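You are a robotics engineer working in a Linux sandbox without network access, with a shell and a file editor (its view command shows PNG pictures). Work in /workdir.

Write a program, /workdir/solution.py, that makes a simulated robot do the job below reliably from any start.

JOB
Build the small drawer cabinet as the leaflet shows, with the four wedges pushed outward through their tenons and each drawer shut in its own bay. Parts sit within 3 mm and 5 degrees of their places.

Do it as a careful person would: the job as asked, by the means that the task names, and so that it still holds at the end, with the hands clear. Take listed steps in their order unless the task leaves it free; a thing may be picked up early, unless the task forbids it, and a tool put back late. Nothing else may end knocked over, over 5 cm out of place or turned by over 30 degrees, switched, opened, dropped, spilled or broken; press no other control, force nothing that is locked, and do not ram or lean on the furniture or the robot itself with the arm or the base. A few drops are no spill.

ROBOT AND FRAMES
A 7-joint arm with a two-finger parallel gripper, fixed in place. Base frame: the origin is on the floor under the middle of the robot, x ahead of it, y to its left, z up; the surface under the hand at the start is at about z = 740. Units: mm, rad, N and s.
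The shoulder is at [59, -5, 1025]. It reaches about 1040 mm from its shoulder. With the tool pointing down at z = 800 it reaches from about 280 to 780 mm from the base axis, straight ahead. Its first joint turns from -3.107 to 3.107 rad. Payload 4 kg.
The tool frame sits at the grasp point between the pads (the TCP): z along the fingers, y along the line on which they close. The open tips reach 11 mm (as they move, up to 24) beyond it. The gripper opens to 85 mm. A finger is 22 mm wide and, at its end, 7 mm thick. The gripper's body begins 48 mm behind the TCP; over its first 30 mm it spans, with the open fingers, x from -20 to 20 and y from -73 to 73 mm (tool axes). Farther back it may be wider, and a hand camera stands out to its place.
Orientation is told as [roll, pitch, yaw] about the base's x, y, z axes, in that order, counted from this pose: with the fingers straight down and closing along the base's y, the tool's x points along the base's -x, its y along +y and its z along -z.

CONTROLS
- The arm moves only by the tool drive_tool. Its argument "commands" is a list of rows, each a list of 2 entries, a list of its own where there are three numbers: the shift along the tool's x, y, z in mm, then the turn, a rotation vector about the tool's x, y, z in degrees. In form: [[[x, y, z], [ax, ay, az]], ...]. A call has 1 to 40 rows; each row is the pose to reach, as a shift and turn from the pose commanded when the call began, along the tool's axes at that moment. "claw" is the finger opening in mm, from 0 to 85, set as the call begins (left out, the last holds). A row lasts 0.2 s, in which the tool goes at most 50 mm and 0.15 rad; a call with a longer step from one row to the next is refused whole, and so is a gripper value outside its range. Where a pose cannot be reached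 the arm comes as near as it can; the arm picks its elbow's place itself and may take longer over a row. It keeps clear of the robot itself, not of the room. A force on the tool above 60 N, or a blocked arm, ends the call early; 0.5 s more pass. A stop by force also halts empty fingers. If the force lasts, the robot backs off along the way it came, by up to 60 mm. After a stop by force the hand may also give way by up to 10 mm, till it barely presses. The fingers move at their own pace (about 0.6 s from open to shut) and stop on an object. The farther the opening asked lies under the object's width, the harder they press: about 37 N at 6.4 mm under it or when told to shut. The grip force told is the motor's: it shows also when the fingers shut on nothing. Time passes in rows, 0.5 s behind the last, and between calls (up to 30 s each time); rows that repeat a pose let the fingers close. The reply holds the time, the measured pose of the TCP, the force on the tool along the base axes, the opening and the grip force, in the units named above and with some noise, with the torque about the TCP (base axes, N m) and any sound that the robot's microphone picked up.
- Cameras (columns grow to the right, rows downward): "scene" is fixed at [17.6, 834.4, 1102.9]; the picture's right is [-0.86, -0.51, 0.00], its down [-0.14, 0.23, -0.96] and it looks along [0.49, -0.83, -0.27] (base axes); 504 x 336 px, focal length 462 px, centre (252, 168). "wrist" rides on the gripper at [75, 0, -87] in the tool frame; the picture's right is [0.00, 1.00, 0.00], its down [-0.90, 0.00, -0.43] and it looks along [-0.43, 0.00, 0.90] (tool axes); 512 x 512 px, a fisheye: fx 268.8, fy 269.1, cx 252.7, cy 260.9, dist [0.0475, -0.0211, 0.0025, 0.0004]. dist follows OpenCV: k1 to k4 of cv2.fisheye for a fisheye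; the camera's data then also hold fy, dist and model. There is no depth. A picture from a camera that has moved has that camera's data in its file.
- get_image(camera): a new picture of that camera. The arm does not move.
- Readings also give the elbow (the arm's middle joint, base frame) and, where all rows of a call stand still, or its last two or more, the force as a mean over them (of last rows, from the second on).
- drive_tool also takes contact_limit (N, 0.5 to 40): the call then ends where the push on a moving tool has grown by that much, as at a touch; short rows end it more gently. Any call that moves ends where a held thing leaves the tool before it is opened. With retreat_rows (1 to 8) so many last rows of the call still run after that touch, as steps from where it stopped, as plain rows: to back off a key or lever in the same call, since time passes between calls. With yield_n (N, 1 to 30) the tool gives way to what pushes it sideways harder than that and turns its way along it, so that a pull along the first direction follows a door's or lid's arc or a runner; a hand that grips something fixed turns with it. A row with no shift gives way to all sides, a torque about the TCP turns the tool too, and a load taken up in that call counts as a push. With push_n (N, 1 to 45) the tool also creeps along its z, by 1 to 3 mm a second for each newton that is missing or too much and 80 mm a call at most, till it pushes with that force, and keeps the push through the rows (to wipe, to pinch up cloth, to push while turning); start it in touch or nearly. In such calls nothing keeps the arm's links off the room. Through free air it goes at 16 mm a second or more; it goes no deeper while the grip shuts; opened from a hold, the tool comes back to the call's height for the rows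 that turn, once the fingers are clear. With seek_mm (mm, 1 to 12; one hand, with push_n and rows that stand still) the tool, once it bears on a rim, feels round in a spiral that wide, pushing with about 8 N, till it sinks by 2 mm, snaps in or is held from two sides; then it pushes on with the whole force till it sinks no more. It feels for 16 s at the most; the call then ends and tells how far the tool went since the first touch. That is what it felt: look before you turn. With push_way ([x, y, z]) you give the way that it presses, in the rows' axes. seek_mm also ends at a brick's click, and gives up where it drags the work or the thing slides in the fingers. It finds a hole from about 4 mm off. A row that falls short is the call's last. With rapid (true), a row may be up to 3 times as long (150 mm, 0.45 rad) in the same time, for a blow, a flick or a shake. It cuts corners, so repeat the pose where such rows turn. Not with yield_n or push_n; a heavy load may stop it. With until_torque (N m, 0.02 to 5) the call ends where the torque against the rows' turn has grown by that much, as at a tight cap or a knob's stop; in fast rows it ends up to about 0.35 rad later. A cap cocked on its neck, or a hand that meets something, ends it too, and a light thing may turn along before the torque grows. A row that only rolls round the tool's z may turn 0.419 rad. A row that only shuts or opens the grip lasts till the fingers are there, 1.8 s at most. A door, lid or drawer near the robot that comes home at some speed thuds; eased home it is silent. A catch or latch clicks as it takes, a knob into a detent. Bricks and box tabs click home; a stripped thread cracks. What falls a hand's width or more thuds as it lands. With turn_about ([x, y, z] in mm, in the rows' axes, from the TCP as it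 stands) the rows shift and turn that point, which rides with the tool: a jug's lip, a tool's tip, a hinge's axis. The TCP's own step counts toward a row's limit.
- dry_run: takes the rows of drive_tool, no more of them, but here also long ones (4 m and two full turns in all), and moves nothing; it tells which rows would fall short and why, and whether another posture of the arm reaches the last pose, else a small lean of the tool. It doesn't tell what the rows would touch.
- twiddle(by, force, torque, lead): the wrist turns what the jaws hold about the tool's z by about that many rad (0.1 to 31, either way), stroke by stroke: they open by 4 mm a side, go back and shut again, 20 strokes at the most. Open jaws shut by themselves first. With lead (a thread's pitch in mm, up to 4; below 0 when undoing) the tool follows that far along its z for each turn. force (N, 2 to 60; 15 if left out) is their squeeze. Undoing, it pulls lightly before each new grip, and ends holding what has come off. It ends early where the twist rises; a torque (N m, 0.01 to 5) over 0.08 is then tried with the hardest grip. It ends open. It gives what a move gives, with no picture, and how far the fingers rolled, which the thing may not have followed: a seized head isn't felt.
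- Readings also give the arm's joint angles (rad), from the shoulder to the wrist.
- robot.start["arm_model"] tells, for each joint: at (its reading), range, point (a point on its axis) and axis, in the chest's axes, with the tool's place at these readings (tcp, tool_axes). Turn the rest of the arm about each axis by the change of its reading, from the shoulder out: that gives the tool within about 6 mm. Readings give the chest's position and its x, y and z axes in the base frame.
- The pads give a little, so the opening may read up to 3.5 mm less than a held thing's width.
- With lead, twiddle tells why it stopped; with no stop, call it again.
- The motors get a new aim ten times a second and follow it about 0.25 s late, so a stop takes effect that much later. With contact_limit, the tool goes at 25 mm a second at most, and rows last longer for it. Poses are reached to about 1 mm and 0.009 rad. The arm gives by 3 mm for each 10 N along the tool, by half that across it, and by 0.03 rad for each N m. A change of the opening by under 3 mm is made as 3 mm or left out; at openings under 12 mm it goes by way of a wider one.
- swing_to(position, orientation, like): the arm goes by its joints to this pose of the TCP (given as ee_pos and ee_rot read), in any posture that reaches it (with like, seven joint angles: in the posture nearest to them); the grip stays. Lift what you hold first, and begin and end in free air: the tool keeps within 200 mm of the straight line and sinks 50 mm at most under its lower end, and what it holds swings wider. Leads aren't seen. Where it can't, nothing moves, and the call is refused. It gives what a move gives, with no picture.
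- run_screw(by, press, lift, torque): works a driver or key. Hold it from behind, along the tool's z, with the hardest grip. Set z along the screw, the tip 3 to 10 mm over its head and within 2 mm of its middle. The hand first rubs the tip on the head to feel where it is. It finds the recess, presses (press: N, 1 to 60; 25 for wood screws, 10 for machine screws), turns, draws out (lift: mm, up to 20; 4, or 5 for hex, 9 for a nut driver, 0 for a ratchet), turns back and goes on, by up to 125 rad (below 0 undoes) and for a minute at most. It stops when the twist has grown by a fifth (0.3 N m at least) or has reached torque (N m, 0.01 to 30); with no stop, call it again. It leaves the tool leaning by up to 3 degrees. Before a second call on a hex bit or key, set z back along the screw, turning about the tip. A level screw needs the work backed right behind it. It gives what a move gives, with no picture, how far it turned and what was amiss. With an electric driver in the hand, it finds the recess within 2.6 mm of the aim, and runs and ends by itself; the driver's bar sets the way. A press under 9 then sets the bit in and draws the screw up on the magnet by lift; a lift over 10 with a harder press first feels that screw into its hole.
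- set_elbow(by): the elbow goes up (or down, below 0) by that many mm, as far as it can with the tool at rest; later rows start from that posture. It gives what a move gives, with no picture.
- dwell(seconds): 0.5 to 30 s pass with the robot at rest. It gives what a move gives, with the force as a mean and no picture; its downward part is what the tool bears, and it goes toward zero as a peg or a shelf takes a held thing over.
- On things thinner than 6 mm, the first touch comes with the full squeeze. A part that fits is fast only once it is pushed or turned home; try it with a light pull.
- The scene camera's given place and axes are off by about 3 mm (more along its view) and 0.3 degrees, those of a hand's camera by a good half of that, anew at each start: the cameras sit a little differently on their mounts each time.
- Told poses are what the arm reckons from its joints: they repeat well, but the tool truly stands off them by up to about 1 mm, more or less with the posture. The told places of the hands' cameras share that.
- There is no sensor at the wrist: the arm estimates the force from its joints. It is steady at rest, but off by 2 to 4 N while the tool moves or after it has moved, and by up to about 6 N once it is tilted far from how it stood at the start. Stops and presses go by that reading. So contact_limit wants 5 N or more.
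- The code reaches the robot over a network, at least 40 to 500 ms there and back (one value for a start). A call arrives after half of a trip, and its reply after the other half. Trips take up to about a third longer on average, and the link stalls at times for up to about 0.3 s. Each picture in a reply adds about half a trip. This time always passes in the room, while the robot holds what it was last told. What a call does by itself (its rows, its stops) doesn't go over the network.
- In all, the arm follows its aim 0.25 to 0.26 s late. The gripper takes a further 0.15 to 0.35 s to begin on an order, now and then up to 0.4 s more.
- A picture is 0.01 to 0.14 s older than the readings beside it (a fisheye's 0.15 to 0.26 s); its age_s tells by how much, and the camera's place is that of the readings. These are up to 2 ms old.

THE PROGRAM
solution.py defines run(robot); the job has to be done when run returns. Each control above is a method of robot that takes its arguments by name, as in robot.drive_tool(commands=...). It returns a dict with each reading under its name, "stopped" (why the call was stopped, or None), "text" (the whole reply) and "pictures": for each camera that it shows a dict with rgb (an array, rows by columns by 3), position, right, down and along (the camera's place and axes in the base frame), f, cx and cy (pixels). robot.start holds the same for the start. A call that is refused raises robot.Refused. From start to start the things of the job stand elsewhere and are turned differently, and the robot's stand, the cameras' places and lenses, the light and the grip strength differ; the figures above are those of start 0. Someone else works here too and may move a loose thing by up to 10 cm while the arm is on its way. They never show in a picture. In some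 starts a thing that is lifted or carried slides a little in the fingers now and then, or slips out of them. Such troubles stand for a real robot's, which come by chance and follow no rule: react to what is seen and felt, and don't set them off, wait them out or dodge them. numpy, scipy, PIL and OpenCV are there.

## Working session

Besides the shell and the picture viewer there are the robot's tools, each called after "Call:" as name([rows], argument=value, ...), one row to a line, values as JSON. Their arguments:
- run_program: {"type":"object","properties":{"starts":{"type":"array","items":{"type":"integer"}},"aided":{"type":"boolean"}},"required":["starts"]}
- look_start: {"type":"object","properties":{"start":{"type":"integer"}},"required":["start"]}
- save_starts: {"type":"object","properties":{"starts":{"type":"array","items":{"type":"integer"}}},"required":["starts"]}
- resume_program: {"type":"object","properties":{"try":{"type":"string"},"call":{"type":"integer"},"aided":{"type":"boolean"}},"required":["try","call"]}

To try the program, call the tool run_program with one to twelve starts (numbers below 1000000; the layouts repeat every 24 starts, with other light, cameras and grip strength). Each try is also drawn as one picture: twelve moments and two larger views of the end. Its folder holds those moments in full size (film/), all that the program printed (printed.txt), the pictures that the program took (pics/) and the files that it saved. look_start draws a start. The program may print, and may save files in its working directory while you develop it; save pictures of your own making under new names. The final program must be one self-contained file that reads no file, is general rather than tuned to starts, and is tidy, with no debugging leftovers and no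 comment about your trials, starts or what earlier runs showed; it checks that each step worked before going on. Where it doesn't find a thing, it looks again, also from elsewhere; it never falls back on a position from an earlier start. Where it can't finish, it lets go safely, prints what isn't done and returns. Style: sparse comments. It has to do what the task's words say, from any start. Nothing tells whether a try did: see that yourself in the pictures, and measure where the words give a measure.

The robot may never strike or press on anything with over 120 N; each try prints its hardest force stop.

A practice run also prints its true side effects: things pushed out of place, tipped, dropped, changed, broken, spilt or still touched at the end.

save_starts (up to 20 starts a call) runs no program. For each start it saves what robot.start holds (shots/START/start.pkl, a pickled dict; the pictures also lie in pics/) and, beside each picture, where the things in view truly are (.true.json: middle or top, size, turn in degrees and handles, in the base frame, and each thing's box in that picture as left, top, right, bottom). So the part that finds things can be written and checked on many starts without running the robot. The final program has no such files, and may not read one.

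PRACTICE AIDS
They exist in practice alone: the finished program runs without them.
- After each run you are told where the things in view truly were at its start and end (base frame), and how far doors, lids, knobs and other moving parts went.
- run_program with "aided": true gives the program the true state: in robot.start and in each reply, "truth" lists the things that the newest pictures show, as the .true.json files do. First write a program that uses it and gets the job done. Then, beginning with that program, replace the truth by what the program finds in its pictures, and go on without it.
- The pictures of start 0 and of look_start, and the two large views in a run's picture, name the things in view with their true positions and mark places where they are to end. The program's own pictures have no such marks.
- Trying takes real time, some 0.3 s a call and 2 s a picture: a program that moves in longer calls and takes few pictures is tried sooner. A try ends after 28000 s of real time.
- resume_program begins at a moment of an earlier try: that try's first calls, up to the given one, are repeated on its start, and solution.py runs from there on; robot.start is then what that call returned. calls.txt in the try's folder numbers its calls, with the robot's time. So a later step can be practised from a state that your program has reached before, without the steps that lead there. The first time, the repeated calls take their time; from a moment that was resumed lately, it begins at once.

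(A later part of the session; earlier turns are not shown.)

```bash
cd /workdir && cat src/a_geom.py
```

```text
"""Builds the small drawer cabinet: plinth, sides, back, dividers, shelves, top, wedges, drawers."""
import contextlib
import copy
import functools
import itertools
from collections import namedtuple

import cv2
import numpy as np
from scipy.ndimage import gaussian_filter1d
from scipy.spatial import cKDTree
from scipy.spatial.transform import Rotation

TABLE = 740.0
X, Y, Z = np.eye(3)
DOWN = np.diag([1.0, -1.0, -1.0])
READ_ZERO = np.diag([-1.0, 1.0, -1.0])
UPPER_ARM, FOREARM = 420.8, 314.4


# ---------------------------------------------------------------- geometry

def spin(vector):
    return Rotation.from_rotvec(vector).as_matrix()


def frame(pos=(0, 0, 0), yaw=0.0, rot=None):
    T = np.eye(4)
    T[:3, :3] = spin(Z * np.radians(yaw)) if rot is None else rot
    T[:3, 3] = pos
    return T


def inv(T):
    return frame(-T[:3, :3].T @ T[:3, 3], rot=T[:3, :3].T)


def apply(T, points):
    return np.asarray(points, float) @ T[:3, :3].T + T[:3, 3]


def shifted(T, shift):
    return frame(T[:3, 3] + shift, rot=T[:3, :3])


def nudged(T, step, pivot=(0, 0, 0)):
    """T moved by a shift and a rotation vector along its own axes, about a point of its own."""
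    R = spin(step[3:6])
    return T @ frame(np.add(step[:3], pivot) - R @ pivot, rot=R)


def yaw_of(T):
    return np.degrees(np.arctan2(T[1, 0], T[0, 0]))


def level(T, ground):
    """T set level, at the height of another pose."""
    return frame((*T[:2, 3], ground[2, 3]), yaw_of(T))


def lean_of(T, up=Z):
    return np.degrees(np.arccos(np.clip(T[2, :3] @ up, -1, 1)))


def apart(A, B, point=(0, 0, 0)):
    turn = Rotation.from_matrix(A[:3, :3].T @ B[:3, :3]).magnitude()
    return np.linalg.norm(apply(A, point) - apply(B, point)), np.degrees(turn)


def unit(v):
    return v / (np.linalg.norm(v, axis=-1, keepdims=True) + 1e-12)


def wrap(a):
    return (a + np.pi) % (2 * np.pi) - np.pi


def grid(*axes):
    return np.stack(np.meshgrid(*axes, indexing='ij'), -1).reshape(-1, len(axes)).astype(float)


def span(lo, hi, step):
    return np.linspace(lo, hi, int(np.ceil((hi - lo) / step - 1e-6)) + 1)


def corners_of(box):
    return grid(*np.reshape(box, (3, 2)))


def moved_balls(T, balls):
    return np.c_[apply(T, balls[:, :3]), balls[:, 3]]


class Boxes:
    """Oriented boxes, each given as (frame, (x0, x1, y0, y1, z0, z1))."""

    def __init__(self, items):
        limits = np.array([b for _, b in items], float).reshape(-1, 3, 2)
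        frames = np.array([T for T, _ in items]).reshape(-1, 4, 4)
        self.axes = frames[:, :3, :3]
        self.half = (limits[:, :, 1] - limits[:, :, 0]) / 2
        self.mid = np.einsum('nij,nj->ni', self.axes, limits.mean(2)) + frames[:, :3, 3]

    def local(self, points, pick=slice(None)):
        return (points[None] - self.mid[pick, None]) @ self.axes[pick]

    def distance(self, points, pick=slice(None)):
        q = np.abs(self.local(points, pick)) - self.half[pick, None]
        return np.sqrt((np.maximum(q, 0) ** 2).sum(-1)) + np.minimum(q.max(-1), 0)

    def clearance(self, balls, enough=30.0):
        """The smallest gap to balls given as rows of x, y, z, radius."""
        best = enough
        for chunk in np.array_split(balls, max(1, len(balls) // 300)):
            mid = chunk[:, :3].mean(0)
            reach = (np.linalg.norm(chunk[:, :3] - mid, axis=1) + chunk[:, 3]).max()
            pick = self.distance(mid[None])[:, 0] < reach + best
            if pick.any():
                best = min(best, (self.distance(chunk[:, :3], pick) - chunk[:, 3]).min())
        return best

    def hide(self, eye, points, grow=-0.25):
        """Which points can't be seen from the eye."""
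        if not len(self.mid) or not len(points):
            return np.zeros(len(points), bool)
        origin = self.local(eye[None])
        way = self.local(points) - origin + 1e-9
        half = self.half[:, None] + grow
        a, b = (-half - origin) / way, (half - origin) / way
        enter, leave = np.minimum(a, b).max(-1), np.maximum(a, b).min(-1)
        return ((enter < leave) & (enter < 1) & (leave > 0)).any(0)


# ---------------------------------------------------------------- the gripper

def finger_joints(gap):
    """In the tool's y, z: the pivots and ends of one finger's links, and how far its tip reaches."""
    a = np.arcsin((gap / 2 - 5.5) / 57)
    pivot, crank = np.array([12.7, -77.5]), np.array([30.6, -84.0])
    knuckle = pivot + 57 * np.array([np.sin(a), np.cos(a)])
    outer = crank + 32.5 * np.array([np.cos(0.5 - a), np.sin(0.5 - a)])
    return pivot, knuckle, knuckle + (19.5, -5), outer, crank, knuckle[1] + 45


def tip_reach(gap):
    return finger_joints(gap)[-1]


def finger_links(gap):
    """Bars of one finger: two ends in y, z, half the thickness and half the width."""
    pivot, knuckle, heel, outer, crank, tip = finger_joints(gap)
    face = gap / 2
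    return [((face + 3.25, tip - 3.25), (face + 3.25, tip - 34), 3.25, 11),
            ((face + 9.5, tip - 10), (face + 9.5, tip - 42), 3.5, 7.5),
            (knuckle, pivot, 6.5, 19), (knuckle, heel, 6.5, 14), (heel, outer, 7, 14), (outer, crank, 8, 8)]


def gripper_boxes(tool, gap):
    boxes = [(tool, (-20, 20, -22, 22, -85, -50)), (tool, (-20, 20, -40, 40, -110, -74))]
    for (a, b, r, width), side in itertools.product(finger_links(min(gap, 85)), (-1, 1)):
        y, z = np.subtract(b, a) * (side, 1)
        bar = frame((0, side * a[0], a[1]), rot=spin(X * np.arctan2(z, y)))
        boxes.append((tool @ bar, (-width, width, -r, np.hypot(y, z) + r, -r, r)))
    return boxes


@functools.lru_cache(None)
def gripper_balls(gap):
    balls = []
    for a, b, r, width in finger_links(gap):
        steps = span(0, 1, 1.7 * r / np.linalg.norm(np.subtract(b, a)))
        for t, x in grid(steps, span(r - width, width - r, 1.9 * r)):
            y, z = np.add(a, t * np.subtract(b, a))
            balls += [(x, y, z, r), (x, -y, z, r)]
    balls += [(x, y, -62, 11) for x in (-8, 8) for y in (-12, 0, 12)]
    balls += [(0, y, -85, 20) for y in (-23, 0, 23)]
    balls += [(26 * np.cos(a), 26 * np.sin(a), -115, 14) for a in np.arange(10) * np.pi / 5]
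    balls += [(0, 0, -z, 42) for z in range(140, 330, 25)]
    balls += [(-45, y, -z, 12) for y in (-9, 9) for z in (94, 107, 120)]
    balls += [(x, y, z, 10) for x, z in ((74, -102), (87, -97), (80, -114), (93, -109)) for y in (-6, 6)]
    balls += [(55, 0, -120, 11)] + [(x, y, -150, 21) for x in (52, 80) for y in (-27, 0, 27)]
    return np.array(balls, float)


# ---------------------------------------------------------------- the parts

class Shape:
    """Solid boxes and sampled edges. A pale edge is brighter on its face's side."""

    def __init__(self, *boxes, step=4.0):
        self.boxes, self.step, self.samples, self.lines = list(boxes), step, np.zeros((0, 13)), set()
        self.limits = np.array(boxes, float).reshape(-1, 3, 2)
        self.lo, self.hi = self.limits[:, :, 0].min(0), self.limits[:, :, 1].max(0)
        self.middle, self.size = (self.lo + self.hi) / 2, np.linalg.norm(self.hi - self.lo)
        self.corners = np.vstack([corners_of(box) for box in boxes])

    def edge(self, a, b, normal, pale=False):
        """Seen from outside, the face lies to the left of the way from a to b."""
        self.lines |= {(tuple(a), tuple(b)), (tuple(b), tuple(a))}
        a, b = np.array(a, float), np.array(b, float)
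        length = np.linalg.norm(b - a)
        count = max(4, round(length / self.step))
        along = unit(b - a)
        rest = np.r_[along, np.cross(along, normal), normal, pale]
        ends = min(1.5, length / 4) / length
        rows = [np.r_[a + t * (b - a), rest] for t in np.linspace(ends, 1 - ends, count)]
        self.samples = np.vstack([self.samples, rows])

    def face(self, points, normal, pale=False, hole=False, skip=()):
        points = np.array(points, float)
        following = np.roll(points, -1, 0)
        forward = (np.cross(points, following).sum(0) @ normal > 0) != hole
        for k, (a, b) in enumerate(zip(points, following)):
            if k not in skip:
                self.edge(*((a, b) if forward else (b, a)), normal, pale)

    def flat(self, x0, x1, y0, y1, z, **how):
        self.face([(x0, y0, z), (x1, y0, z), (x1, y1, z), (x0, y1, z)], Z, **how)

    def prism(self, profile, x0, x1, skip=()):
        """A profile in y, z, given anticlockwise, drawn out along x."""
        for x, normal in ((x0, -X), (x1, X)):
            self.face([(x, *p) for p in profile], normal, skip=skip)
        for k, (a, b) in enumerate(zip(profile, profile[1:] + profile[:1])):
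            if k not in skip:
                normal = unit(np.array([0.0, b[1] - a[1], a[0] - b[0]]))
                self.face([(x0, *a), (x1, *a), (x1, *b), (x0, *b)], normal)

    def block(self, x0, x1, y0, y1, z0, z1, skip=()):
        self.prism([(y0, z0), (y1, z0), (y1, z1), (y0, z1)], x0, x1, skip)

    @functools.lru_cache(None)
    def balls(self):
        balls = []
        for limits in self.limits:
            r = min(6.0, np.ptp(limits, axis=1).min() / 2)
            centres = grid(*[span(lo + r, hi - r, 16) for lo, hi in limits])
            balls.append(np.c_[centres, np.full(len(centres), r)])
        return np.vstack(balls)


def joined(pieces):
    """One shape from pieces given as (shape, frame), turned by right angles only."""
    s = Shape(*[np.sort(apply(T, np.reshape(box, (3, 2)).T), 0).T.ravel() for shape, T in pieces for box in shape.boxes])
    for shape, T in pieces:
        rows = shape.samples.copy()
        rows[:, :12] = (rows[:, :12].reshape(-1, 3) @ T[:3, :3].T).reshape(-1, 12)
        rows[:, :3] += T[:3, 3]
        s.samples = np.vstack([s.samples, rows])
    return s


def plinth_shape():
    s = Shape((-125, 125, -55, 55, 0, 24))
    s.flat(-125, 125, -55, 55, 24, pale=True)
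    for k in (-1, 1):
        s.flat(105 * k - 6.4, 105 * k + 6.4, -25.4, 25.4, 24, pale=True, hole=True)
        s.flat(34.5 * k - 4.9, 34.5 * k + 4.9, -38.9, 33.9, 24, pale=True, hole=True)
    return s


def side_shape(inward):
    """The origin lies between the shoulders; the grooved face looks along inward times x."""
    s = Shape((-6, 6, -45, 45, 0, 151.2), (-6, 6, -25, 25, -14, 0),
              (-6, 6, -33, -7, 151.2, 186), (-6, 6, 7, 33, 151.2, 186), step=5)
    half = [(25, -12), (25, 0), (45, 0), (45, 151.2), (33, 151.2), (33, 184), (7, 184), (7, 151.2)]
    s.prism(half + [(-y, z) for y, z in half[::-1]], -6, 6, skip=(5, 9, 15))
    for x, y in grid((-6, 6), (-20, 20)):
        s.face([(x, y - 5.4, 162.2), (x, y + 5.4, 162.2), (x, y + 5.4, 176), (x, y - 5.4, 176)], X * x / 6, hole=True)
    return grooved(s, inward)


def grooved(s, inward):
    for y0, y1, z0, z1 in ((-45, 33.6, 41.6, 51.4), (-45, 33.6, 96.6, 106.4), (33.6, 40.4, 0, 151.2)):
        corners = [(6 * inward, y, z) for y, z in ((y0, z0), (y1, z0), (y1, z1), (y0, z1))]
        s.face(corners, X * inward, hole=True, skip=(1, 3) if z0 else (0, 2))
    return s


def back_shape():
    s = Shape((-103.5, 103.5, -3, 3, 0, 151), step=6)
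    s.block(-103.5, 103.5, -3, 3, 0.7, 150.6)
    return s


def divider_shape():
    s = Shape((-4.5, 4.5, -36, 36, 0, 49), step=3)
    s.block(-4.5, 4.5, -36, 36, 0.7, 48.3)
    return s


def shelf_shape():
    s = Shape((-103.5, 103.5, -39, 39, 0, 9), (-96, 96, -39, -33, 9, 23))
    for k in (-1, 1):
        corners = [(k * x, y, 9) for x, y in ((4.9, -33), (4.9, 33), (103.5, 33), (103.5, -39))]
        s.face(corners, Z, pale=True, skip=(1, 3))
        s.face([(k * x, y, 7.5) for x, y in ((7, 39), (100, 39), (100, 0))], Z, pale=True, skip=(1, 2))
    s.flat(-96, 96, -39, -33, 23)
    s.face([(-96, -39, 9), (96, -39, 9), (96, -39, 23), (-96, -39, 23)], -Y, skip=(0, 2))
    s.face([(-96, -33, 9), (96, -33, 9), (96, -33, 23), (-96, -33, 23)], Y, skip=(2,))
    s.edge((-103.5, -39, 0), (103.5, -39, 0), -Y)
    return s


def top_shape():
    s = Shape((-125, 125, -55, 55, 0, 12), (-33, 33, -6, 6, 12, 44), (-22, 22, -6, 6, 44, 58))
    s.flat(-125, 125, -55, 55, 12, pale=True)
    for x, y in grid((-105, 105), (-20, 20)):
        s.flat(x - 6.4, x + 6.4, y - 13.4, y + 13.4, 12, pale=True, hole=True)
    return s


def wedge_shape():
    """The tip points along y."""
    s = Shape((-5, 5, -24, -8, 0, 14), (-5, 5, -8, 8, 0, 11.7), (-5, 5, 8, 24, 0, 8.5), step=2.5)
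    s.face([(-5, 20, 9.6), (-5, -24, 16), (5, -24, 16), (5, 20, 9.6)], unit(np.array([0, 7, 48])), skip=(3,))
    s.face([(-5, -24, 0), (5, -24, 0), (5, -24, 16), (-5, -24, 16)], -Y, skip=(2,))
    s.face([(-5, 20, 0), (-5, -24, 0), (5, -24, 0), (5, 20, 0)], -Z, skip=(3,))
    s.edge((4, 24, 9), (-4, 24, 9), Z)
    s.edge((4, 24, 0.7), (-4, 24, 0.7), Y)
    for k in (-1, 1):
        s.face([(5 * k, y, z) for y, z in ((-24, 0), (20, 0), (20, 9.6), (-24, 16))], X * k, skip=(1, 2))
    return s


def fallen_wedge_shape():
    """With the edges that show only from the side or from below."""
    s = Shape(*wedge_shape().boxes, step=2.5)
    s.prism([(-24, 0), (22, 0), (22, 9), (-24, 16)], -5, 5, skip=(1,))
    tip = [(4, 24, 7.8), (-4, 24, 7.8), (-4, 24, 1), (4, 24, 1)]
    for a, b, normal in zip(tip, tip[1:] + tip[:1], (Z, -X, -Z, X)):
        s.edge(a, b, normal)
    return s


def fallen_drawer_shape():
    s = Shape(*drawer_shape().boxes, step=3)
    s.block(-29, 29, -39, 38, 0, 40)
    s.flat(-25, 25, -33, 35, 40, hole=True)
    return s


def drawer_shape():
    s = Shape((-29, -25, -39, 38, 0, 40), (25, 29, -39, 38, 0, 40), (-29, 29, -39, -33, 0, 40),
              (-28, 28, 35, 39, 0, 39), (-29, 29, -39, 38, 0, 4), (-6, 6, -55, -39, 11, 23), step=3)
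    s.face([(-29, 35, 40), (-29, -39, 40), (29, -39, 40), (29, 35, 40)], Z, skip=(3,))
    s.flat(-25, 25, -33, 35, 40, hole=True)
    s.face([(-29, -39, 0), (29, -39, 0), (29, 38, 0), (-29, 38, 0)], -Z)
    s.edge((27, 39, 38.6), (-27, 39, 38.6), Z)
    for k in (-1, 1):
        s.face([(29 * k, y, z) for y, z in ((-39, 0), (37, 0), (37, 40), (-39, 40))], X * k, skip=(2,))
    s.face([(x, -39, z) for x, z in ((-29, 0), (29, 0), (29, 40), (-29, 40))], -Y, skip=(2,))
    return s


def stand_shape(length, width, height):
    s = Shape((-length / 2, length / 2, -width / 2, width / 2, 0, height), step=6)
    s.flat(-length / 2, length / 2, -width / 2, width / 2, height)
    return s


def foot_shape(x):
    """The short edge under one end of the back."""
    s = Shape(*SHAPES['back'].boxes, step=0.6)
    s.edge((x, -2, 0), (x, 2, 0), X * np.sign(x))
    return s


def pads_shape():
    """The pads of the open fingers, in the tool's frame."""
    s = Shape((-10, 10, 45, 48, -25, 8), (-10, 10, -48, -45, -25, 8), step=1)
    for k in (-1, 1):
        s.face([(11, k * y, z) for y, z in ((43.95, 8.05), (49.1, 8.05), (49.1, -25.9), (43.95, -25.9))], X)
        s.face([(x, k * 42.6, z) for x, z in ((10, 11.6), (-11, 11.45), (-11, -23))], -k * Y, skip=(2,))
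    return s


DRAWERS = ('blue drawer', 'red drawer', 'yellow drawer')
SHAPES = {'plinth': plinth_shape(), 'left side': side_shape(1), 'right side': side_shape(-1), 'back': back_shape(),
          'divider': divider_shape(), 'shelf': shelf_shape(), 'top': top_shape(), 'wedge': wedge_shape(),
          'rack': stand_shape(280, 104, 24), 'holder': stand_shape(140, 40, 28), **dict.fromkeys(DRAWERS, drawer_shape())}
STANDS = [('rack', frame()), ('holder', frame((295, 73, 0)))]
RACKED = [('left side', frame((-117, 0, 24))), ('right side', frame((-67, 0, 24))), ('back', frame((295, 73, 6))),
          *[('divider', frame((x, 0, 10))) for x in (-15, 29, 73, 117)]]
SHAPES['kit'] = joined([(SHAPES[kind], T) for kind, T in STANDS + RACKED])
FALLEN = {**SHAPES, 'wedge': fallen_wedge_shape(), **dict.fromkeys(DRAWERS, fallen_drawer_shape())}
GROOVES = {kind: grooved(Shape(*SHAPES[kind].boxes), inward) for kind, inward in (('left side', 1), ('right side', -1))}
FEET = [foot_shape(x) for x in (-103.5, 103.5)]
EDGE_ON = ('back', 'divider')


def rests(kind, *rolls):
    """The poses in which a part can rest on the plane z = 0, with its middle over the origin."""
    poses = [frame(rot=spin(np.radians(roll) * unit(axis))) for axis, roll in rolls]
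    points = [apply(T, SHAPES[kind].corners) for T in poses]
    return [shifted(T, -np.r_[(p.min(0) + p.max(0))[:2] / 2, p[:, 2].min()]) for T, p in zip(poses, points)]


UPRIGHT, ON_SIDE = (Z, 0), [(Y, 90), (Y, -90)]
RESTS = {kind: rests(kind, *rolls) for kinds, rolls in (
    (('plinth', 'shelf', 'top'), [UPRIGHT]), (('left side', 'right side'), ON_SIDE), (('back',), [UPRIGHT]),
    (('divider',), [UPRIGHT, (Y, 90), (X, 90)]), (('wedge',), [UPRIGHT, *ON_SIDE, (X, 188.3)]),
    (DRAWERS, [UPRIGHT, *ON_SIDE, (X, -90), (X, 180)])) for kind in kinds}
```

Call:
run_program(starts=[38,39,40,41,42,43,44,45,46,47])

```text
start 38: the program ran to its end; ended at 670 s after 382 calls; force stops 0; side effects: none; picture: runs/038_start38/film.png
truly, at the start (base frame, mm): cabinet plinth middle [565.0, 257.0, 752.0], turned -47.0 degrees; left cabinet side middle [313.0, 570.0, 850.0], turned -45.0 degrees; right cabinet side middle [348.0, 535.0, 850.0], turned -45.0 degrees; white back panel middle [655.0, 330.0, 822.0], turned -45.0 degrees; brown divider middle [385.0, 498.0, 775.0], turned -45.0 degrees; brown divider middle [416.0, 467.0, 775.0], turned -45.0 degrees; brown divider middle [447.0, 436.0, 775.0], turned -45.0 degrees; brown divider middle [478.0, 404.0, 775.0], turned -45.0 degrees; lipped shelf middle [714.0, -28.0, 751.0], turned -44.0 degrees; lipped shelf middle [808.0, 18.0, 751.0], turned -46.0 degrees; crested top board middle [886.0, 114.0, 769.0], turned -42.0 degrees; dark wedge middle [407.0, 238.0, 748.0], turned -168.0 degrees; dark wedge middle [274.0, 366.0, 748.0], turned 157.0 degrees; dark wedge middle [521.0, 100.0, 748.0], turned -120.0 degrees; dark wedge middle [677.0, 142.0, 748.0], turned -123.0 degrees;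 blue drawer middle [184.0, 511.0, 760.0], turned 124.0 degrees
truly, at the end (base frame, mm): cabinet plinth middle [565.0, 257.0, 752.0], turned -47.0 degrees; left cabinet side middle [313.0, 570.0, 850.0], turned -45.0 degrees; right cabinet side middle [348.0, 535.0, 850.0], turned -45.0 degrees; white back panel middle [655.0, 330.0, 822.0], turned -45.0 degrees; brown divider middle [385.0, 498.0, 775.0], turned -45.0 degrees; brown divider middle [416.0, 467.0, 775.0], turned -45.0 degrees; brown divider middle [447.0, 436.0, 775.0], turned -45.0 degrees; brown divider middle [478.0, 404.0, 775.0], turned -45.0 degrees; lipped shelf middle [714.0, -28.0, 751.0], turned -44.0 degrees; lipped shelf middle [808.0, 18.0, 751.0], turned -46.0 degrees; crested top board middle [886.0, 114.0, 769.0], turned -42.0 degrees; dark wedge middle [407.0, 238.0, 748.0], turned -168.0 degrees; dark wedge middle [274.0, 366.0, 748.0], turned 157.0 degrees; dark wedge middle [521.0, 100.0, 748.0], turned -120.0 degrees; dark wedge middle [677.0, 142.0, 748.0], turned -123.0 degrees; blue drawer middle [184.0, 511.0, 760.0], turned 124.0 degrees
Stopped: not found: top, shelf, shelf. Not done: right side, left side, back, bottom divider, bottom divider, lower shelf, lower divider, upper shelf, upper divider, top, wedge, wedge, wedge, wedge, blue drawer, red drawer, yellow drawer

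start 39: the program ran to its end; ended at 1154 s after 508 calls; force stops 0; side effects: none; picture: runs/038_start39/film.png
truly, at the start (base frame, mm): cabinet plinth middle [553.0, 136.0, 752.0], turned -42.0 degrees; left cabinet side middle [277.0, 464.0, 850.0], turned -45.0 degrees; right cabinet side middle [312.0, 429.0, 850.0], turned -45.0 degrees; white back panel middle [620.0, 224.0, 822.0], turned -45.0 degrees; brown divider middle [349.0, 392.0, 775.0], turned -45.0 degrees; brown divider middle [380.0, 361.0, 775.0], turned -45.0 degrees; brown divider middle [411.0, 330.0, 775.0], turned -45.0 degrees; brown divider middle [443.0, 298.0, 775.0], turned -45.0 degrees; lipped shelf middle [690.0, -187.0, 751.0], turned 140.0 degrees; lipped shelf middle [758.0, -79.0, 751.0], turned -45.0 degrees; crested top board middle [872.0, 40.0, 769.0], turned -52.0 degrees; dark wedge middle [278.0, 363.0, 748.0], turned 136.0 degrees; dark wedge middle [477.0, 79.0, 748.0], turned -51.0 degrees; dark wedge middle [366.0, 99.0, 748.0], turned 174.0 degrees; dark wedge middle [551.0, -41.0, 748.0], turned -70.0 degrees; blue drawer middle [650.0, 332.0, 760.0], turned 78.0 degrees
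truly, at the end (base frame, mm): cabinet plinth middle [553.0, 137.0, 752.0], turned -42.0 degrees; left cabinet side middle [475.0, 208.0, 850.0], turned -42.0 degrees; right cabinet side middle [631.0, 66.0, 850.0], turned -42.0 degrees; lipped shelf middle [550.0, 133.0, 872.0], turned -42.0 degrees; lipped shelf middle [549.0, 133.0, 817.0], turned -42.0 degrees; crested top board middle [553.0, 137.0, 945.0], turned -42.0 degrees; dark wedge middle [465.0, 190.0, 936.0], turned 138.0 degrees; dark wedge middle [615.0, 54.0, 936.0], turned -43.0 degrees; dark wedge middle [492.0, 220.0, 936.0], turned 138.0 degrees; dark wedge middle [642.0, 83.0, 936.0], turned -43.0 degrees; blue drawer middle [493.0, 174.0, 784.0], turned -42.0 degrees; red drawer middle [544.0, 128.0, 784.0], turned -42.0 degrees; yellow drawer middle [596.0, 81.0, 784.0], turned -42.0 degrees

start 40: the program ran to its end; ended at 1222 s after 532 calls; force stops 0; side effects: none; picture: runs/038_start40/film.png
truly, at the start (base frame, mm): cabinet plinth middle [582.0, 258.0, 752.0], turned -47.0 degrees; left cabinet side middle [348.0, 605.0, 850.0], turned -45.0 degrees; right cabinet side middle [383.0, 570.0, 850.0], turned -45.0 degrees; white back panel middle [691.0, 366.0, 822.0], turned -45.0 degrees; brown divider middle [420.0, 533.0, 775.0], turned -45.0 degrees; brown divider middle [451.0, 502.0, 775.0], turned -45.0 degrees; brown divider middle [482.0, 471.0, 775.0], turned -45.0 degrees; brown divider middle [513.0, 440.0, 775.0], turned -45.0 degrees; lipped shelf middle [705.0, 10.0, 751.0], turned 124.0 degrees; lipped shelf middle [783.0, 104.0, 751.0], turned -46.0 degrees; crested top board middle [928.0, 173.0, 769.0], turned -57.0 degrees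; dark wedge middle [594.0, 397.0, 748.0], turned -85.0 degrees; dark wedge middle [378.0, 331.0, 748.0], turned 131.0 degrees; dark wedge middle [425.0, 250.0, 748.0], turned -60.0 degrees; dark wedge middle [430.0, 368.0, 748.0], turned -153.0 degrees; blue drawer middle [241.0, 537.0, 760.0], turned 58.0 degrees
truly, at the end (base frame, mm): cabinet plinth middle [565.0, 276.0, 752.0], turned -25.0 degrees; left cabinet side middle [470.0, 321.0, 850.0], turned -25.0 degrees; right cabinet side middle [661.0, 232.0, 850.0], turned -25.0 degrees; brown divider middle [565.0, 274.0, 836.0], turned -25.0 degrees; lipped shelf middle [563.0, 271.0, 872.0], turned -25.0 degrees; lipped shelf middle [563.0, 271.0, 817.0], turned -25.0 degrees; crested top board middle [565.0, 276.0, 945.0], turned -25.0 degrees; dark wedge middle [481.0, 338.0, 936.0], turned 155.0 degrees; dark wedge middle [648.0, 215.0, 936.0], turned -25.0 degrees; dark wedge middle [665.0, 251.0, 936.0], turned -25.0 degrees; dark wedge middle [464.0, 302.0, 936.0], turned 155.0 degrees; blue drawer middle [497.0, 294.0, 784.0], turned -25.0 degrees; red drawer middle [559.0, 266.0, 784.0], turned -25.0 degrees; yellow drawer middle [623.0, 236.0, 784.0], turned -25.0 degrees

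start 41: the program ran to its end; ended at 1183 s after 538 calls; force stops 0; side effects: none; picture: runs/038_start41/film.png
truly, at the start (base frame, mm): cabinet plinth middle [533.0, 254.0, 752.0], turned -43.0 degrees; left cabinet side middle [277.0, 605.0, 850.0], turned -45.0 degrees; right cabinet side middle [313.0, 570.0, 850.0], turned -45.0 degrees; white back panel middle [620.0, 366.0, 822.0], turned -45.0 degrees; brown divider middle [349.0, 533.0, 775.0], turned -45.0 degrees; brown divider middle [380.0, 502.0, 775.0], turned -45.0 degrees; brown divider middle [412.0, 471.0, 775.0], turned -45.0 degrees; brown divider middle [443.0, 440.0, 775.0], turned -45.0 degrees; lipped shelf middle [640.0, 8.0, 751.0], turned -49.0 degrees; lipped shelf middle [755.0, 62.0, 751.0], turned -37.0 degrees; crested top board middle [828.0, 207.0, 769.0], turned -38.0 degrees; dark wedge middle [358.0, 277.0, 748.0], turned 43.0 degrees; dark wedge middle [344.0, 348.0, 748.0], turned -150.0 degrees; dark wedge middle [647.0, 444.0, 748.0], turned 122.0 degrees; dark wedge middle [405.0, 210.0, 748.0], turned 122.0 degrees; blue drawer middle [206.0, 636.0, 760.0], turned -3.0 degrees
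truly, at the end (base frame, mm): cabinet plinth middle [519.0, 274.0, 752.0], turned -15.0 degrees; left cabinet side middle [418.0, 301.0, 850.0], turned -15.0 degrees; right cabinet side middle [621.0, 247.0, 851.0], turned -15.0 degrees; lipped shelf middle [518.0, 269.0, 818.0], turned -15.0 degrees; lipped shelf middle [518.0, 269.0, 873.0], turned -15.0 degrees; crested top board middle [519.0, 274.0, 945.0], turned -15.0 degrees; dark wedge middle [426.0, 320.0, 936.0], turned 166.0 degrees; dark wedge middle [623.0, 267.0, 936.0], turned -15.0 degrees; dark wedge middle [416.0, 280.0, 936.0], turned 165.0 degrees; dark wedge middle [613.0, 229.0, 936.0], turned -15.0 degrees; blue drawer middle [449.0, 280.0, 784.0], turned -15.0 degrees; red drawer middle [517.0, 262.0, 784.0], turned -15.0 degrees; yellow drawer middle [583.0, 244.0, 784.0], turned -15.0 degrees

start 42: the program ran to its end; ended at 1098 s after 500 calls; force stops 0; side effects: none; picture: runs/038_start42/film.png
truly, at the start (base frame, mm): cabinet plinth middle [629.0, 155.0, 752.0], turned -44.0 degrees; left cabinet side middle [348.0, 464.0, 850.0], turned -45.0 degrees; right cabinet side middle [383.0, 429.0, 850.0], turned -45.0 degrees; white back panel middle [691.0, 224.0, 822.0], turned -45.0 degrees; brown divider middle [420.0, 392.0, 775.0], turned -45.0 degrees; brown divider middle [451.0, 361.0, 775.0], turned -45.0 degrees; brown divider middle [482.0, 330.0, 775.0], turned -45.0 degrees; brown divider middle [513.0, 298.0, 775.0], turned -45.0 degrees; lipped shelf middle [740.0, -124.0, 751.0], turned -45.0 degrees; lipped shelf middle [841.0, -72.0, 751.0], turned -43.0 degrees; crested top board middle [912.0, 68.0, 769.0], turned -44.0 degrees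; dark wedge middle [387.0, 229.0, 748.0], turned 66.0 degrees; dark wedge middle [646.0, 7.0, 748.0], turned 107.0 degrees; dark wedge middle [464.0, 99.0, 748.0], turned 92.0 degrees; blue drawer middle [266.0, 325.0, 760.0], turned -22.0 degrees; red drawer middle [225.0, 464.0, 760.0], turned -6.0 degrees
truly, at the end (base frame, mm): cabinet plinth middle [629.0, 155.0, 752.0], turned -44.0 degrees; left cabinet side middle [554.0, 228.0, 851.0], turned -45.0 degrees; right cabinet side middle [704.0, 81.0, 850.0], turned -44.0 degrees; brown divider middle [627.0, 152.0, 891.0], turned -45.0 degrees; brown divider middle [627.0, 153.0, 836.0], turned -44.0 degrees; lipped shelf middle [626.0, 151.0, 818.0], turned -44.0 degrees; lipped shelf middle [625.0, 150.0, 873.0], turned -44.0 degrees; crested top board middle [629.0, 154.0, 945.0], turned -44.0 degrees; dark wedge middle [541.0, 212.0, 936.0], turned 135.0 degrees; dark wedge middle [570.0, 240.0, 936.0], turned 135.0 degrees; dark wedge middle [687.0, 70.0, 936.0], turned -44.0 degrees; dark wedge middle [716.0, 97.0, 936.0], turned -44.0 degrees; blue drawer middle [571.0, 194.0, 784.0], turned -44.0 degrees; red drawer middle [621.0, 146.0, 784.0], turned -44.0 degrees; yellow drawer middle [670.0, 97.0, 784.0], turned -44.0 degrees

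start 43: the program ran to its end; ended at 341 s after 54 calls; force stops 0; side effects: none; picture: runs/038_start43/film.png
truly, at the start (base frame, mm): cabinet plinth middle [568.0, 342.0, 752.0], turned -31.0 degrees; left cabinet side middle [313.0, 641.0, 850.0], turned -45.0 degrees; right cabinet side middle [348.0, 605.0, 850.0], turned -45.0 degrees; white back panel middle [655.0, 401.0, 822.0], turned -45.0 degrees; brown divider middle [385.0, 569.0, 775.0], turned -45.0 degrees; brown divider middle [416.0, 537.0, 775.0], turned -45.0 degrees; brown divider middle [447.0, 506.0, 775.0], turned -45.0 degrees; brown divider middle [478.0, 475.0, 775.0], turned -45.0 degrees; lipped shelf middle [711.0, 18.0, 751.0], turned -47.0 degrees; lipped shelf middle [782.0, 116.0, 751.0], turned -48.0 degrees; crested top board middle [896.0, 172.0, 769.0], turned -44.0 degrees; dark wedge middle [400.0, 321.0, 748.0], turned 91.0 degrees; dark wedge middle [467.0, 262.0, 748.0], turned -27.0 degrees; dark wedge middle [512.0, 216.0, 748.0], turned 4.0 degrees; dark wedge middle [548.0, 162.0, 748.0], turned -65.0 degrees; blue drawer middle [728.0, 606.0, 760.0], turned 111.0 degrees
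truly, at the end (base frame, mm): cabinet plinth middle [568.0, 342.0, 752.0], turned -31.0 degrees; left cabinet side middle [313.0, 641.0, 850.0], turned -45.0 degrees; right cabinet side middle [348.0, 605.0, 850.0], turned -45.0 degrees; white back panel middle [655.0, 401.0, 822.0], turned -45.0 degrees; brown divider middle [385.0, 569.0, 775.0], turned -45.0 degrees; brown divider middle [416.0, 537.0, 775.0], turned -45.0 degrees; brown divider middle [447.0, 506.0, 775.0], turned -45.0 degrees; brown divider middle [478.0, 475.0, 775.0], turned -45.0 degrees; lipped shelf middle [711.0, 18.0, 751.0], turned -47.0 degrees; lipped shelf middle [782.0, 116.0, 751.0], turned -48.0 degrees; crested top board middle [896.0, 172.0, 769.0], turned -44.0 degrees; dark wedge middle [400.0, 321.0, 748.0], turned 91.0 degrees; dark wedge middle [467.0, 262.0, 748.0], turned -27.0 degrees; dark wedge middle [512.0, 216.0, 748.0], turned 4.0 degrees; dark wedge middle [548.0, 162.0, 748.0], turned -65.0 degrees; blue drawer middle [728.0, 606.0, 760.0], turned 111.0 degrees
Stopped: there is no good place for the plinth. Not done: right side, left side, back, bottom divider, bottom divider, lower shelf, lower divider, upper shelf, upper divider, top, wedge, wedge, wedge, wedge, blue drawer, red drawer, yellow drawer

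start 44: the program ran to its end; ended at 1276 s after 551 calls; force stops 0; side effects: none; picture: runs/038_start44/film.png
truly, at the start (base frame, mm): cabinet plinth middle [540.0, 285.0, 752.0], turned -43.0 degrees; left cabinet side middle [277.0, 605.0, 850.0], turned -45.0 degrees; right cabinet side middle [312.0, 570.0, 850.0], turned -45.0 degrees; white back panel middle [620.0, 366.0, 822.0], turned -45.0 degrees; brown divider middle [349.0, 533.0, 775.0], turned -45.0 degrees; brown divider middle [380.0, 502.0, 775.0], turned -45.0 degrees; brown divider middle [411.0, 471.0, 775.0], turned -45.0 degrees; brown divider middle [443.0, 440.0, 775.0], turned -45.0 degrees; lipped shelf middle [659.0, 10.0, 751.0], turned -45.0 degrees; lipped shelf middle [734.0, 94.0, 751.0], turned -50.0 degrees; crested top board middle [840.0, 185.0, 769.0], turned -54.0 degrees; dark wedge middle [361.0, 225.0, 748.0], turned -59.0 degrees; dark wedge middle [387.0, 296.0, 748.0], turned 162.0 degrees; dark wedge middle [522.0, 165.0, 748.0], turned -53.0 degrees; dark wedge middle [466.0, 189.0, 748.0], turned 74.0 degrees; blue drawer middle [151.0, 575.0, 760.0], turned -27.0 degrees
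truly, at the end (base frame, mm): cabinet plinth middle [558.0, 268.0, 752.0], turned -45.0 degrees; left cabinet side middle [484.0, 343.0, 851.0], turned -45.0 degrees; right cabinet side middle [633.0, 195.0, 851.0], turned -45.0 degrees; brown divider middle [557.0, 268.0, 891.0], turned -45.0 degrees; brown divider middle [557.0, 267.0, 836.0], turned -45.0 degrees; lipped shelf middle [555.0, 265.0, 873.0], turned -45.0 degrees; lipped shelf middle [555.0, 265.0, 818.0], turned -45.0 degrees; crested top board middle [558.0, 268.0, 945.0], turned -45.0 degrees; dark wedge middle [616.0, 182.0, 936.0], turned -45.0 degrees; dark wedge middle [500.0, 354.0, 936.0], turned 135.0 degrees; dark wedge middle [471.0, 326.0, 936.0], turned 135.0 degrees; dark wedge middle [645.0, 210.0, 936.0], turned -45.0 degrees; blue drawer middle [500.0, 309.0, 784.0], turned -45.0 degrees; red drawer middle [550.0, 260.0, 784.0], turned -45.0 degrees; yellow drawer middle [598.0, 210.0, 784.0], turned -45.0 degrees

start 45: the program ran to its end; ended at 277 s after 126 calls; force stops 0; side effects: none; picture: runs/038_start45/film.png
truly, at the start (base frame, mm): cabinet plinth middle [638.0, 242.0, 752.0], turned -45.0 degrees; left cabinet side middle [383.0, 570.0, 850.0], turned -45.0 degrees; right cabinet side middle [419.0, 535.0, 850.0], turned -45.0 degrees; white back panel middle [726.0, 330.0, 822.0], turned -45.0 degrees; brown divider middle [455.0, 498.0, 775.0], turned -45.0 degrees; brown divider middle [486.0, 467.0, 775.0], turned -45.0 degrees; brown divider middle [518.0, 436.0, 775.0], turned -45.0 degrees; brown divider middle [549.0, 404.0, 775.0], turned -45.0 degrees; lipped shelf middle [762.0, -39.0, 751.0], turned 127.0 degrees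; lipped shelf middle [834.0, 65.0, 751.0], turned -49.0 degrees; crested top board middle [957.0, 110.0, 769.0], turned -45.0 degrees; dark wedge middle [748.0, 470.0, 748.0], turned 179.0 degrees; dark wedge middle [585.0, 170.0, 748.0], turned 153.0 degrees; dark wedge middle [703.0, 293.0, 748.0], turned -48.0 degrees; dark wedge middle [612.0, 88.0, 748.0], turned 167.0 degrees; blue drawer middle [275.0, 505.0, 760.0], turned 87.0 degrees
truly, at the end (base frame, mm): cabinet plinth middle [639.0, 242.0, 752.0], turned -45.0 degrees; left cabinet side middle [383.0, 570.0, 850.0], turned -45.0 degrees; right cabinet side middle [419.0, 535.0, 850.0], turned -45.0 degrees; white back panel middle [726.0, 330.0, 822.0], turned -45.0 degrees; brown divider middle [455.0, 498.0, 775.0], turned -45.0 degrees; brown divider middle [486.0, 467.0, 775.0], turned -45.0 degrees; brown divider middle [518.0, 436.0, 775.0], turned -45.0 degrees; brown divider middle [549.0, 404.0, 775.0], turned -45.0 degrees; lipped shelf middle [762.0, -39.0, 751.0], turned 127.0 degrees; lipped shelf middle [834.0, 65.0, 751.0], turned -49.0 degrees; crested top board middle [957.0, 110.0, 769.0], turned -45.0 degrees; dark wedge middle [748.0, 470.0, 748.0], turned 179.0 degrees; dark wedge middle [585.0, 170.0, 748.0], turned 153.0 degrees; dark wedge middle [572.0, 281.0, 788.0], turned 51.0 degrees; dark wedge middle [612.0, 88.0, 748.0], turned 167.0 degrees; blue drawer middle [275.0, 505.0, 760.0], turned 87.0 degrees
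Stopped: there is no way to move the wedge on. Not done: right side, left side, back, bottom divider, bottom divider, lower shelf, lower divider, upper shelf, upper divider, top, wedge, wedge, wedge, wedge, blue drawer, red drawer, yellow drawer

start 46: the program ran to its end; ended at 1117 s after 499 calls; force stops 0; side effects: none; picture: runs/038_start46/film.png
truly, at the start (base frame, mm): cabinet plinth middle [565.0, 211.0, 752.0], turned -45.0 degrees; left cabinet side middle [277.0, 535.0, 850.0], turned -45.0 degrees; right cabinet side middle [312.0, 499.0, 850.0], turned -45.0 degrees; white back panel middle [620.0, 295.0, 822.0], turned -45.0 degrees; brown divider middle [349.0, 463.0, 775.0], turned -45.0 degrees; brown divider middle [380.0, 431.0, 775.0], turned -45.0 degrees; brown divider middle [411.0, 400.0, 775.0], turned -45.0 degrees; brown divider middle [443.0, 369.0, 775.0], turned -45.0 degrees; lipped shelf middle [692.0, -89.0, 751.0], turned -39.0 degrees; lipped shelf middle [736.0, 17.0, 751.0], turned -45.0 degrees; crested top board middle [834.0, 85.0, 769.0], turned -45.0 degrees; dark wedge middle [475.0, 79.0, 748.0], turned -71.0 degrees; dark wedge middle [356.0, 223.0, 748.0], turned -53.0 degrees; dark wedge middle [414.0, 152.0, 748.0], turned -101.0 degrees; dark wedge middle [563.0, -11.0, 748.0], turned -51.0 degrees; blue drawer middle [293.0, 303.0, 760.0], turned -79.0 degrees
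truly, at the end (base frame, mm): cabinet plinth middle [551.0, 197.0, 752.0], turned -25.0 degrees; left cabinet side middle [456.0, 242.0, 850.0], turned -25.0 degrees; right cabinet side middle [647.0, 153.0, 851.0], turned -25.0 degrees; brown divider middle [550.0, 196.0, 836.0], turned -25.0 degrees; lipped shelf middle [549.0, 193.0, 873.0], turned -25.0 degrees; lipped shelf middle [549.0, 193.0, 818.0], turned -25.0 degrees; crested top board middle [551.0, 198.0, 945.0], turned -25.0 degrees; dark wedge middle [652.0, 173.0, 936.0], turned -25.0 degrees; dark wedge middle [467.0, 259.0, 936.0], turned 155.0 degrees; dark wedge middle [449.0, 223.0, 936.0], turned 155.0 degrees; dark wedge middle [636.0, 136.0, 936.0], turned -25.0 degrees; blue drawer middle [483.0, 216.0, 784.0], turned -25.0 degrees; red drawer middle [546.0, 187.0, 784.0], turned -25.0 degrees; yellow drawer middle [609.0, 158.0, 784.0], turned -25.0 degrees

start 47: the program ran to its end; ended at 1258 s after 593 calls; force stops 0; side effects: none; picture: runs/038_start47/film.png
truly, at the start (base frame, mm): cabinet plinth middle [572.0, 241.0, 752.0], turned 138.0 degrees; left cabinet side middle [348.0, 605.0, 850.0], turned -45.0 degrees; right cabinet side middle [383.0, 570.0, 850.0], turned -45.0 degrees; white back panel middle [691.0, 366.0, 822.0], turned -45.0 degrees; brown divider middle [420.0, 533.0, 775.0], turned -45.0 degrees; brown divider middle [451.0, 502.0, 775.0], turned -45.0 degrees; brown divider middle [482.0, 471.0, 775.0], turned -45.0 degrees; brown divider middle [513.0, 440.0, 775.0], turned -45.0 degrees; lipped shelf middle [739.0, 19.0, 751.0], turned -46.0 degrees; lipped shelf middle [807.0, 87.0, 751.0], turned -45.0 degrees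; crested top board middle [943.0, 138.0, 769.0], turned 142.0 degrees; dark wedge middle [406.0, 260.0, 748.0], turned -159.0 degrees; dark wedge middle [364.0, 445.0, 748.0], turned -16.0 degrees; dark wedge middle [650.0, 311.0, 748.0], turned -2.0 degrees; dark wedge middle [738.0, 231.0, 748.0], turned 83.0 degrees; blue drawer middle [432.0, 731.0, 760.0], turned 68.0 degrees
truly, at the end (base frame, mm): cabinet plinth middle [573.0, 242.0, 752.0], turned -15.0 degrees; left cabinet side middle [471.0, 270.0, 850.0], turned -15.0 degrees; right cabinet side middle [674.0, 215.0, 850.0], turned -15.0 degrees; brown divider middle [573.0, 240.0, 836.0], turned -15.0 degrees; lipped shelf middle [571.0, 237.0, 817.0], turned -15.0 degrees; lipped shelf middle [572.0, 238.0, 872.0], turned -15.0 degrees; crested top board middle [573.0, 243.0, 945.0], turned 165.0 degrees; dark wedge middle [677.0, 236.0, 936.0], turned -15.0 degrees; dark wedge middle [470.0, 250.0, 936.0], turned 165.0 degrees; dark wedge middle [666.0, 197.0, 936.0], turned -15.0 degrees; dark wedge middle [481.0, 288.0, 936.0], turned 165.0 degrees; blue drawer middle [503.0, 249.0, 784.0], turned -15.0 degrees; red drawer middle [570.0, 231.0, 784.0], turned -15.0 degrees; yellow drawer middle [636.0, 213.0, 784.0], turned -15.0 degrees
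```

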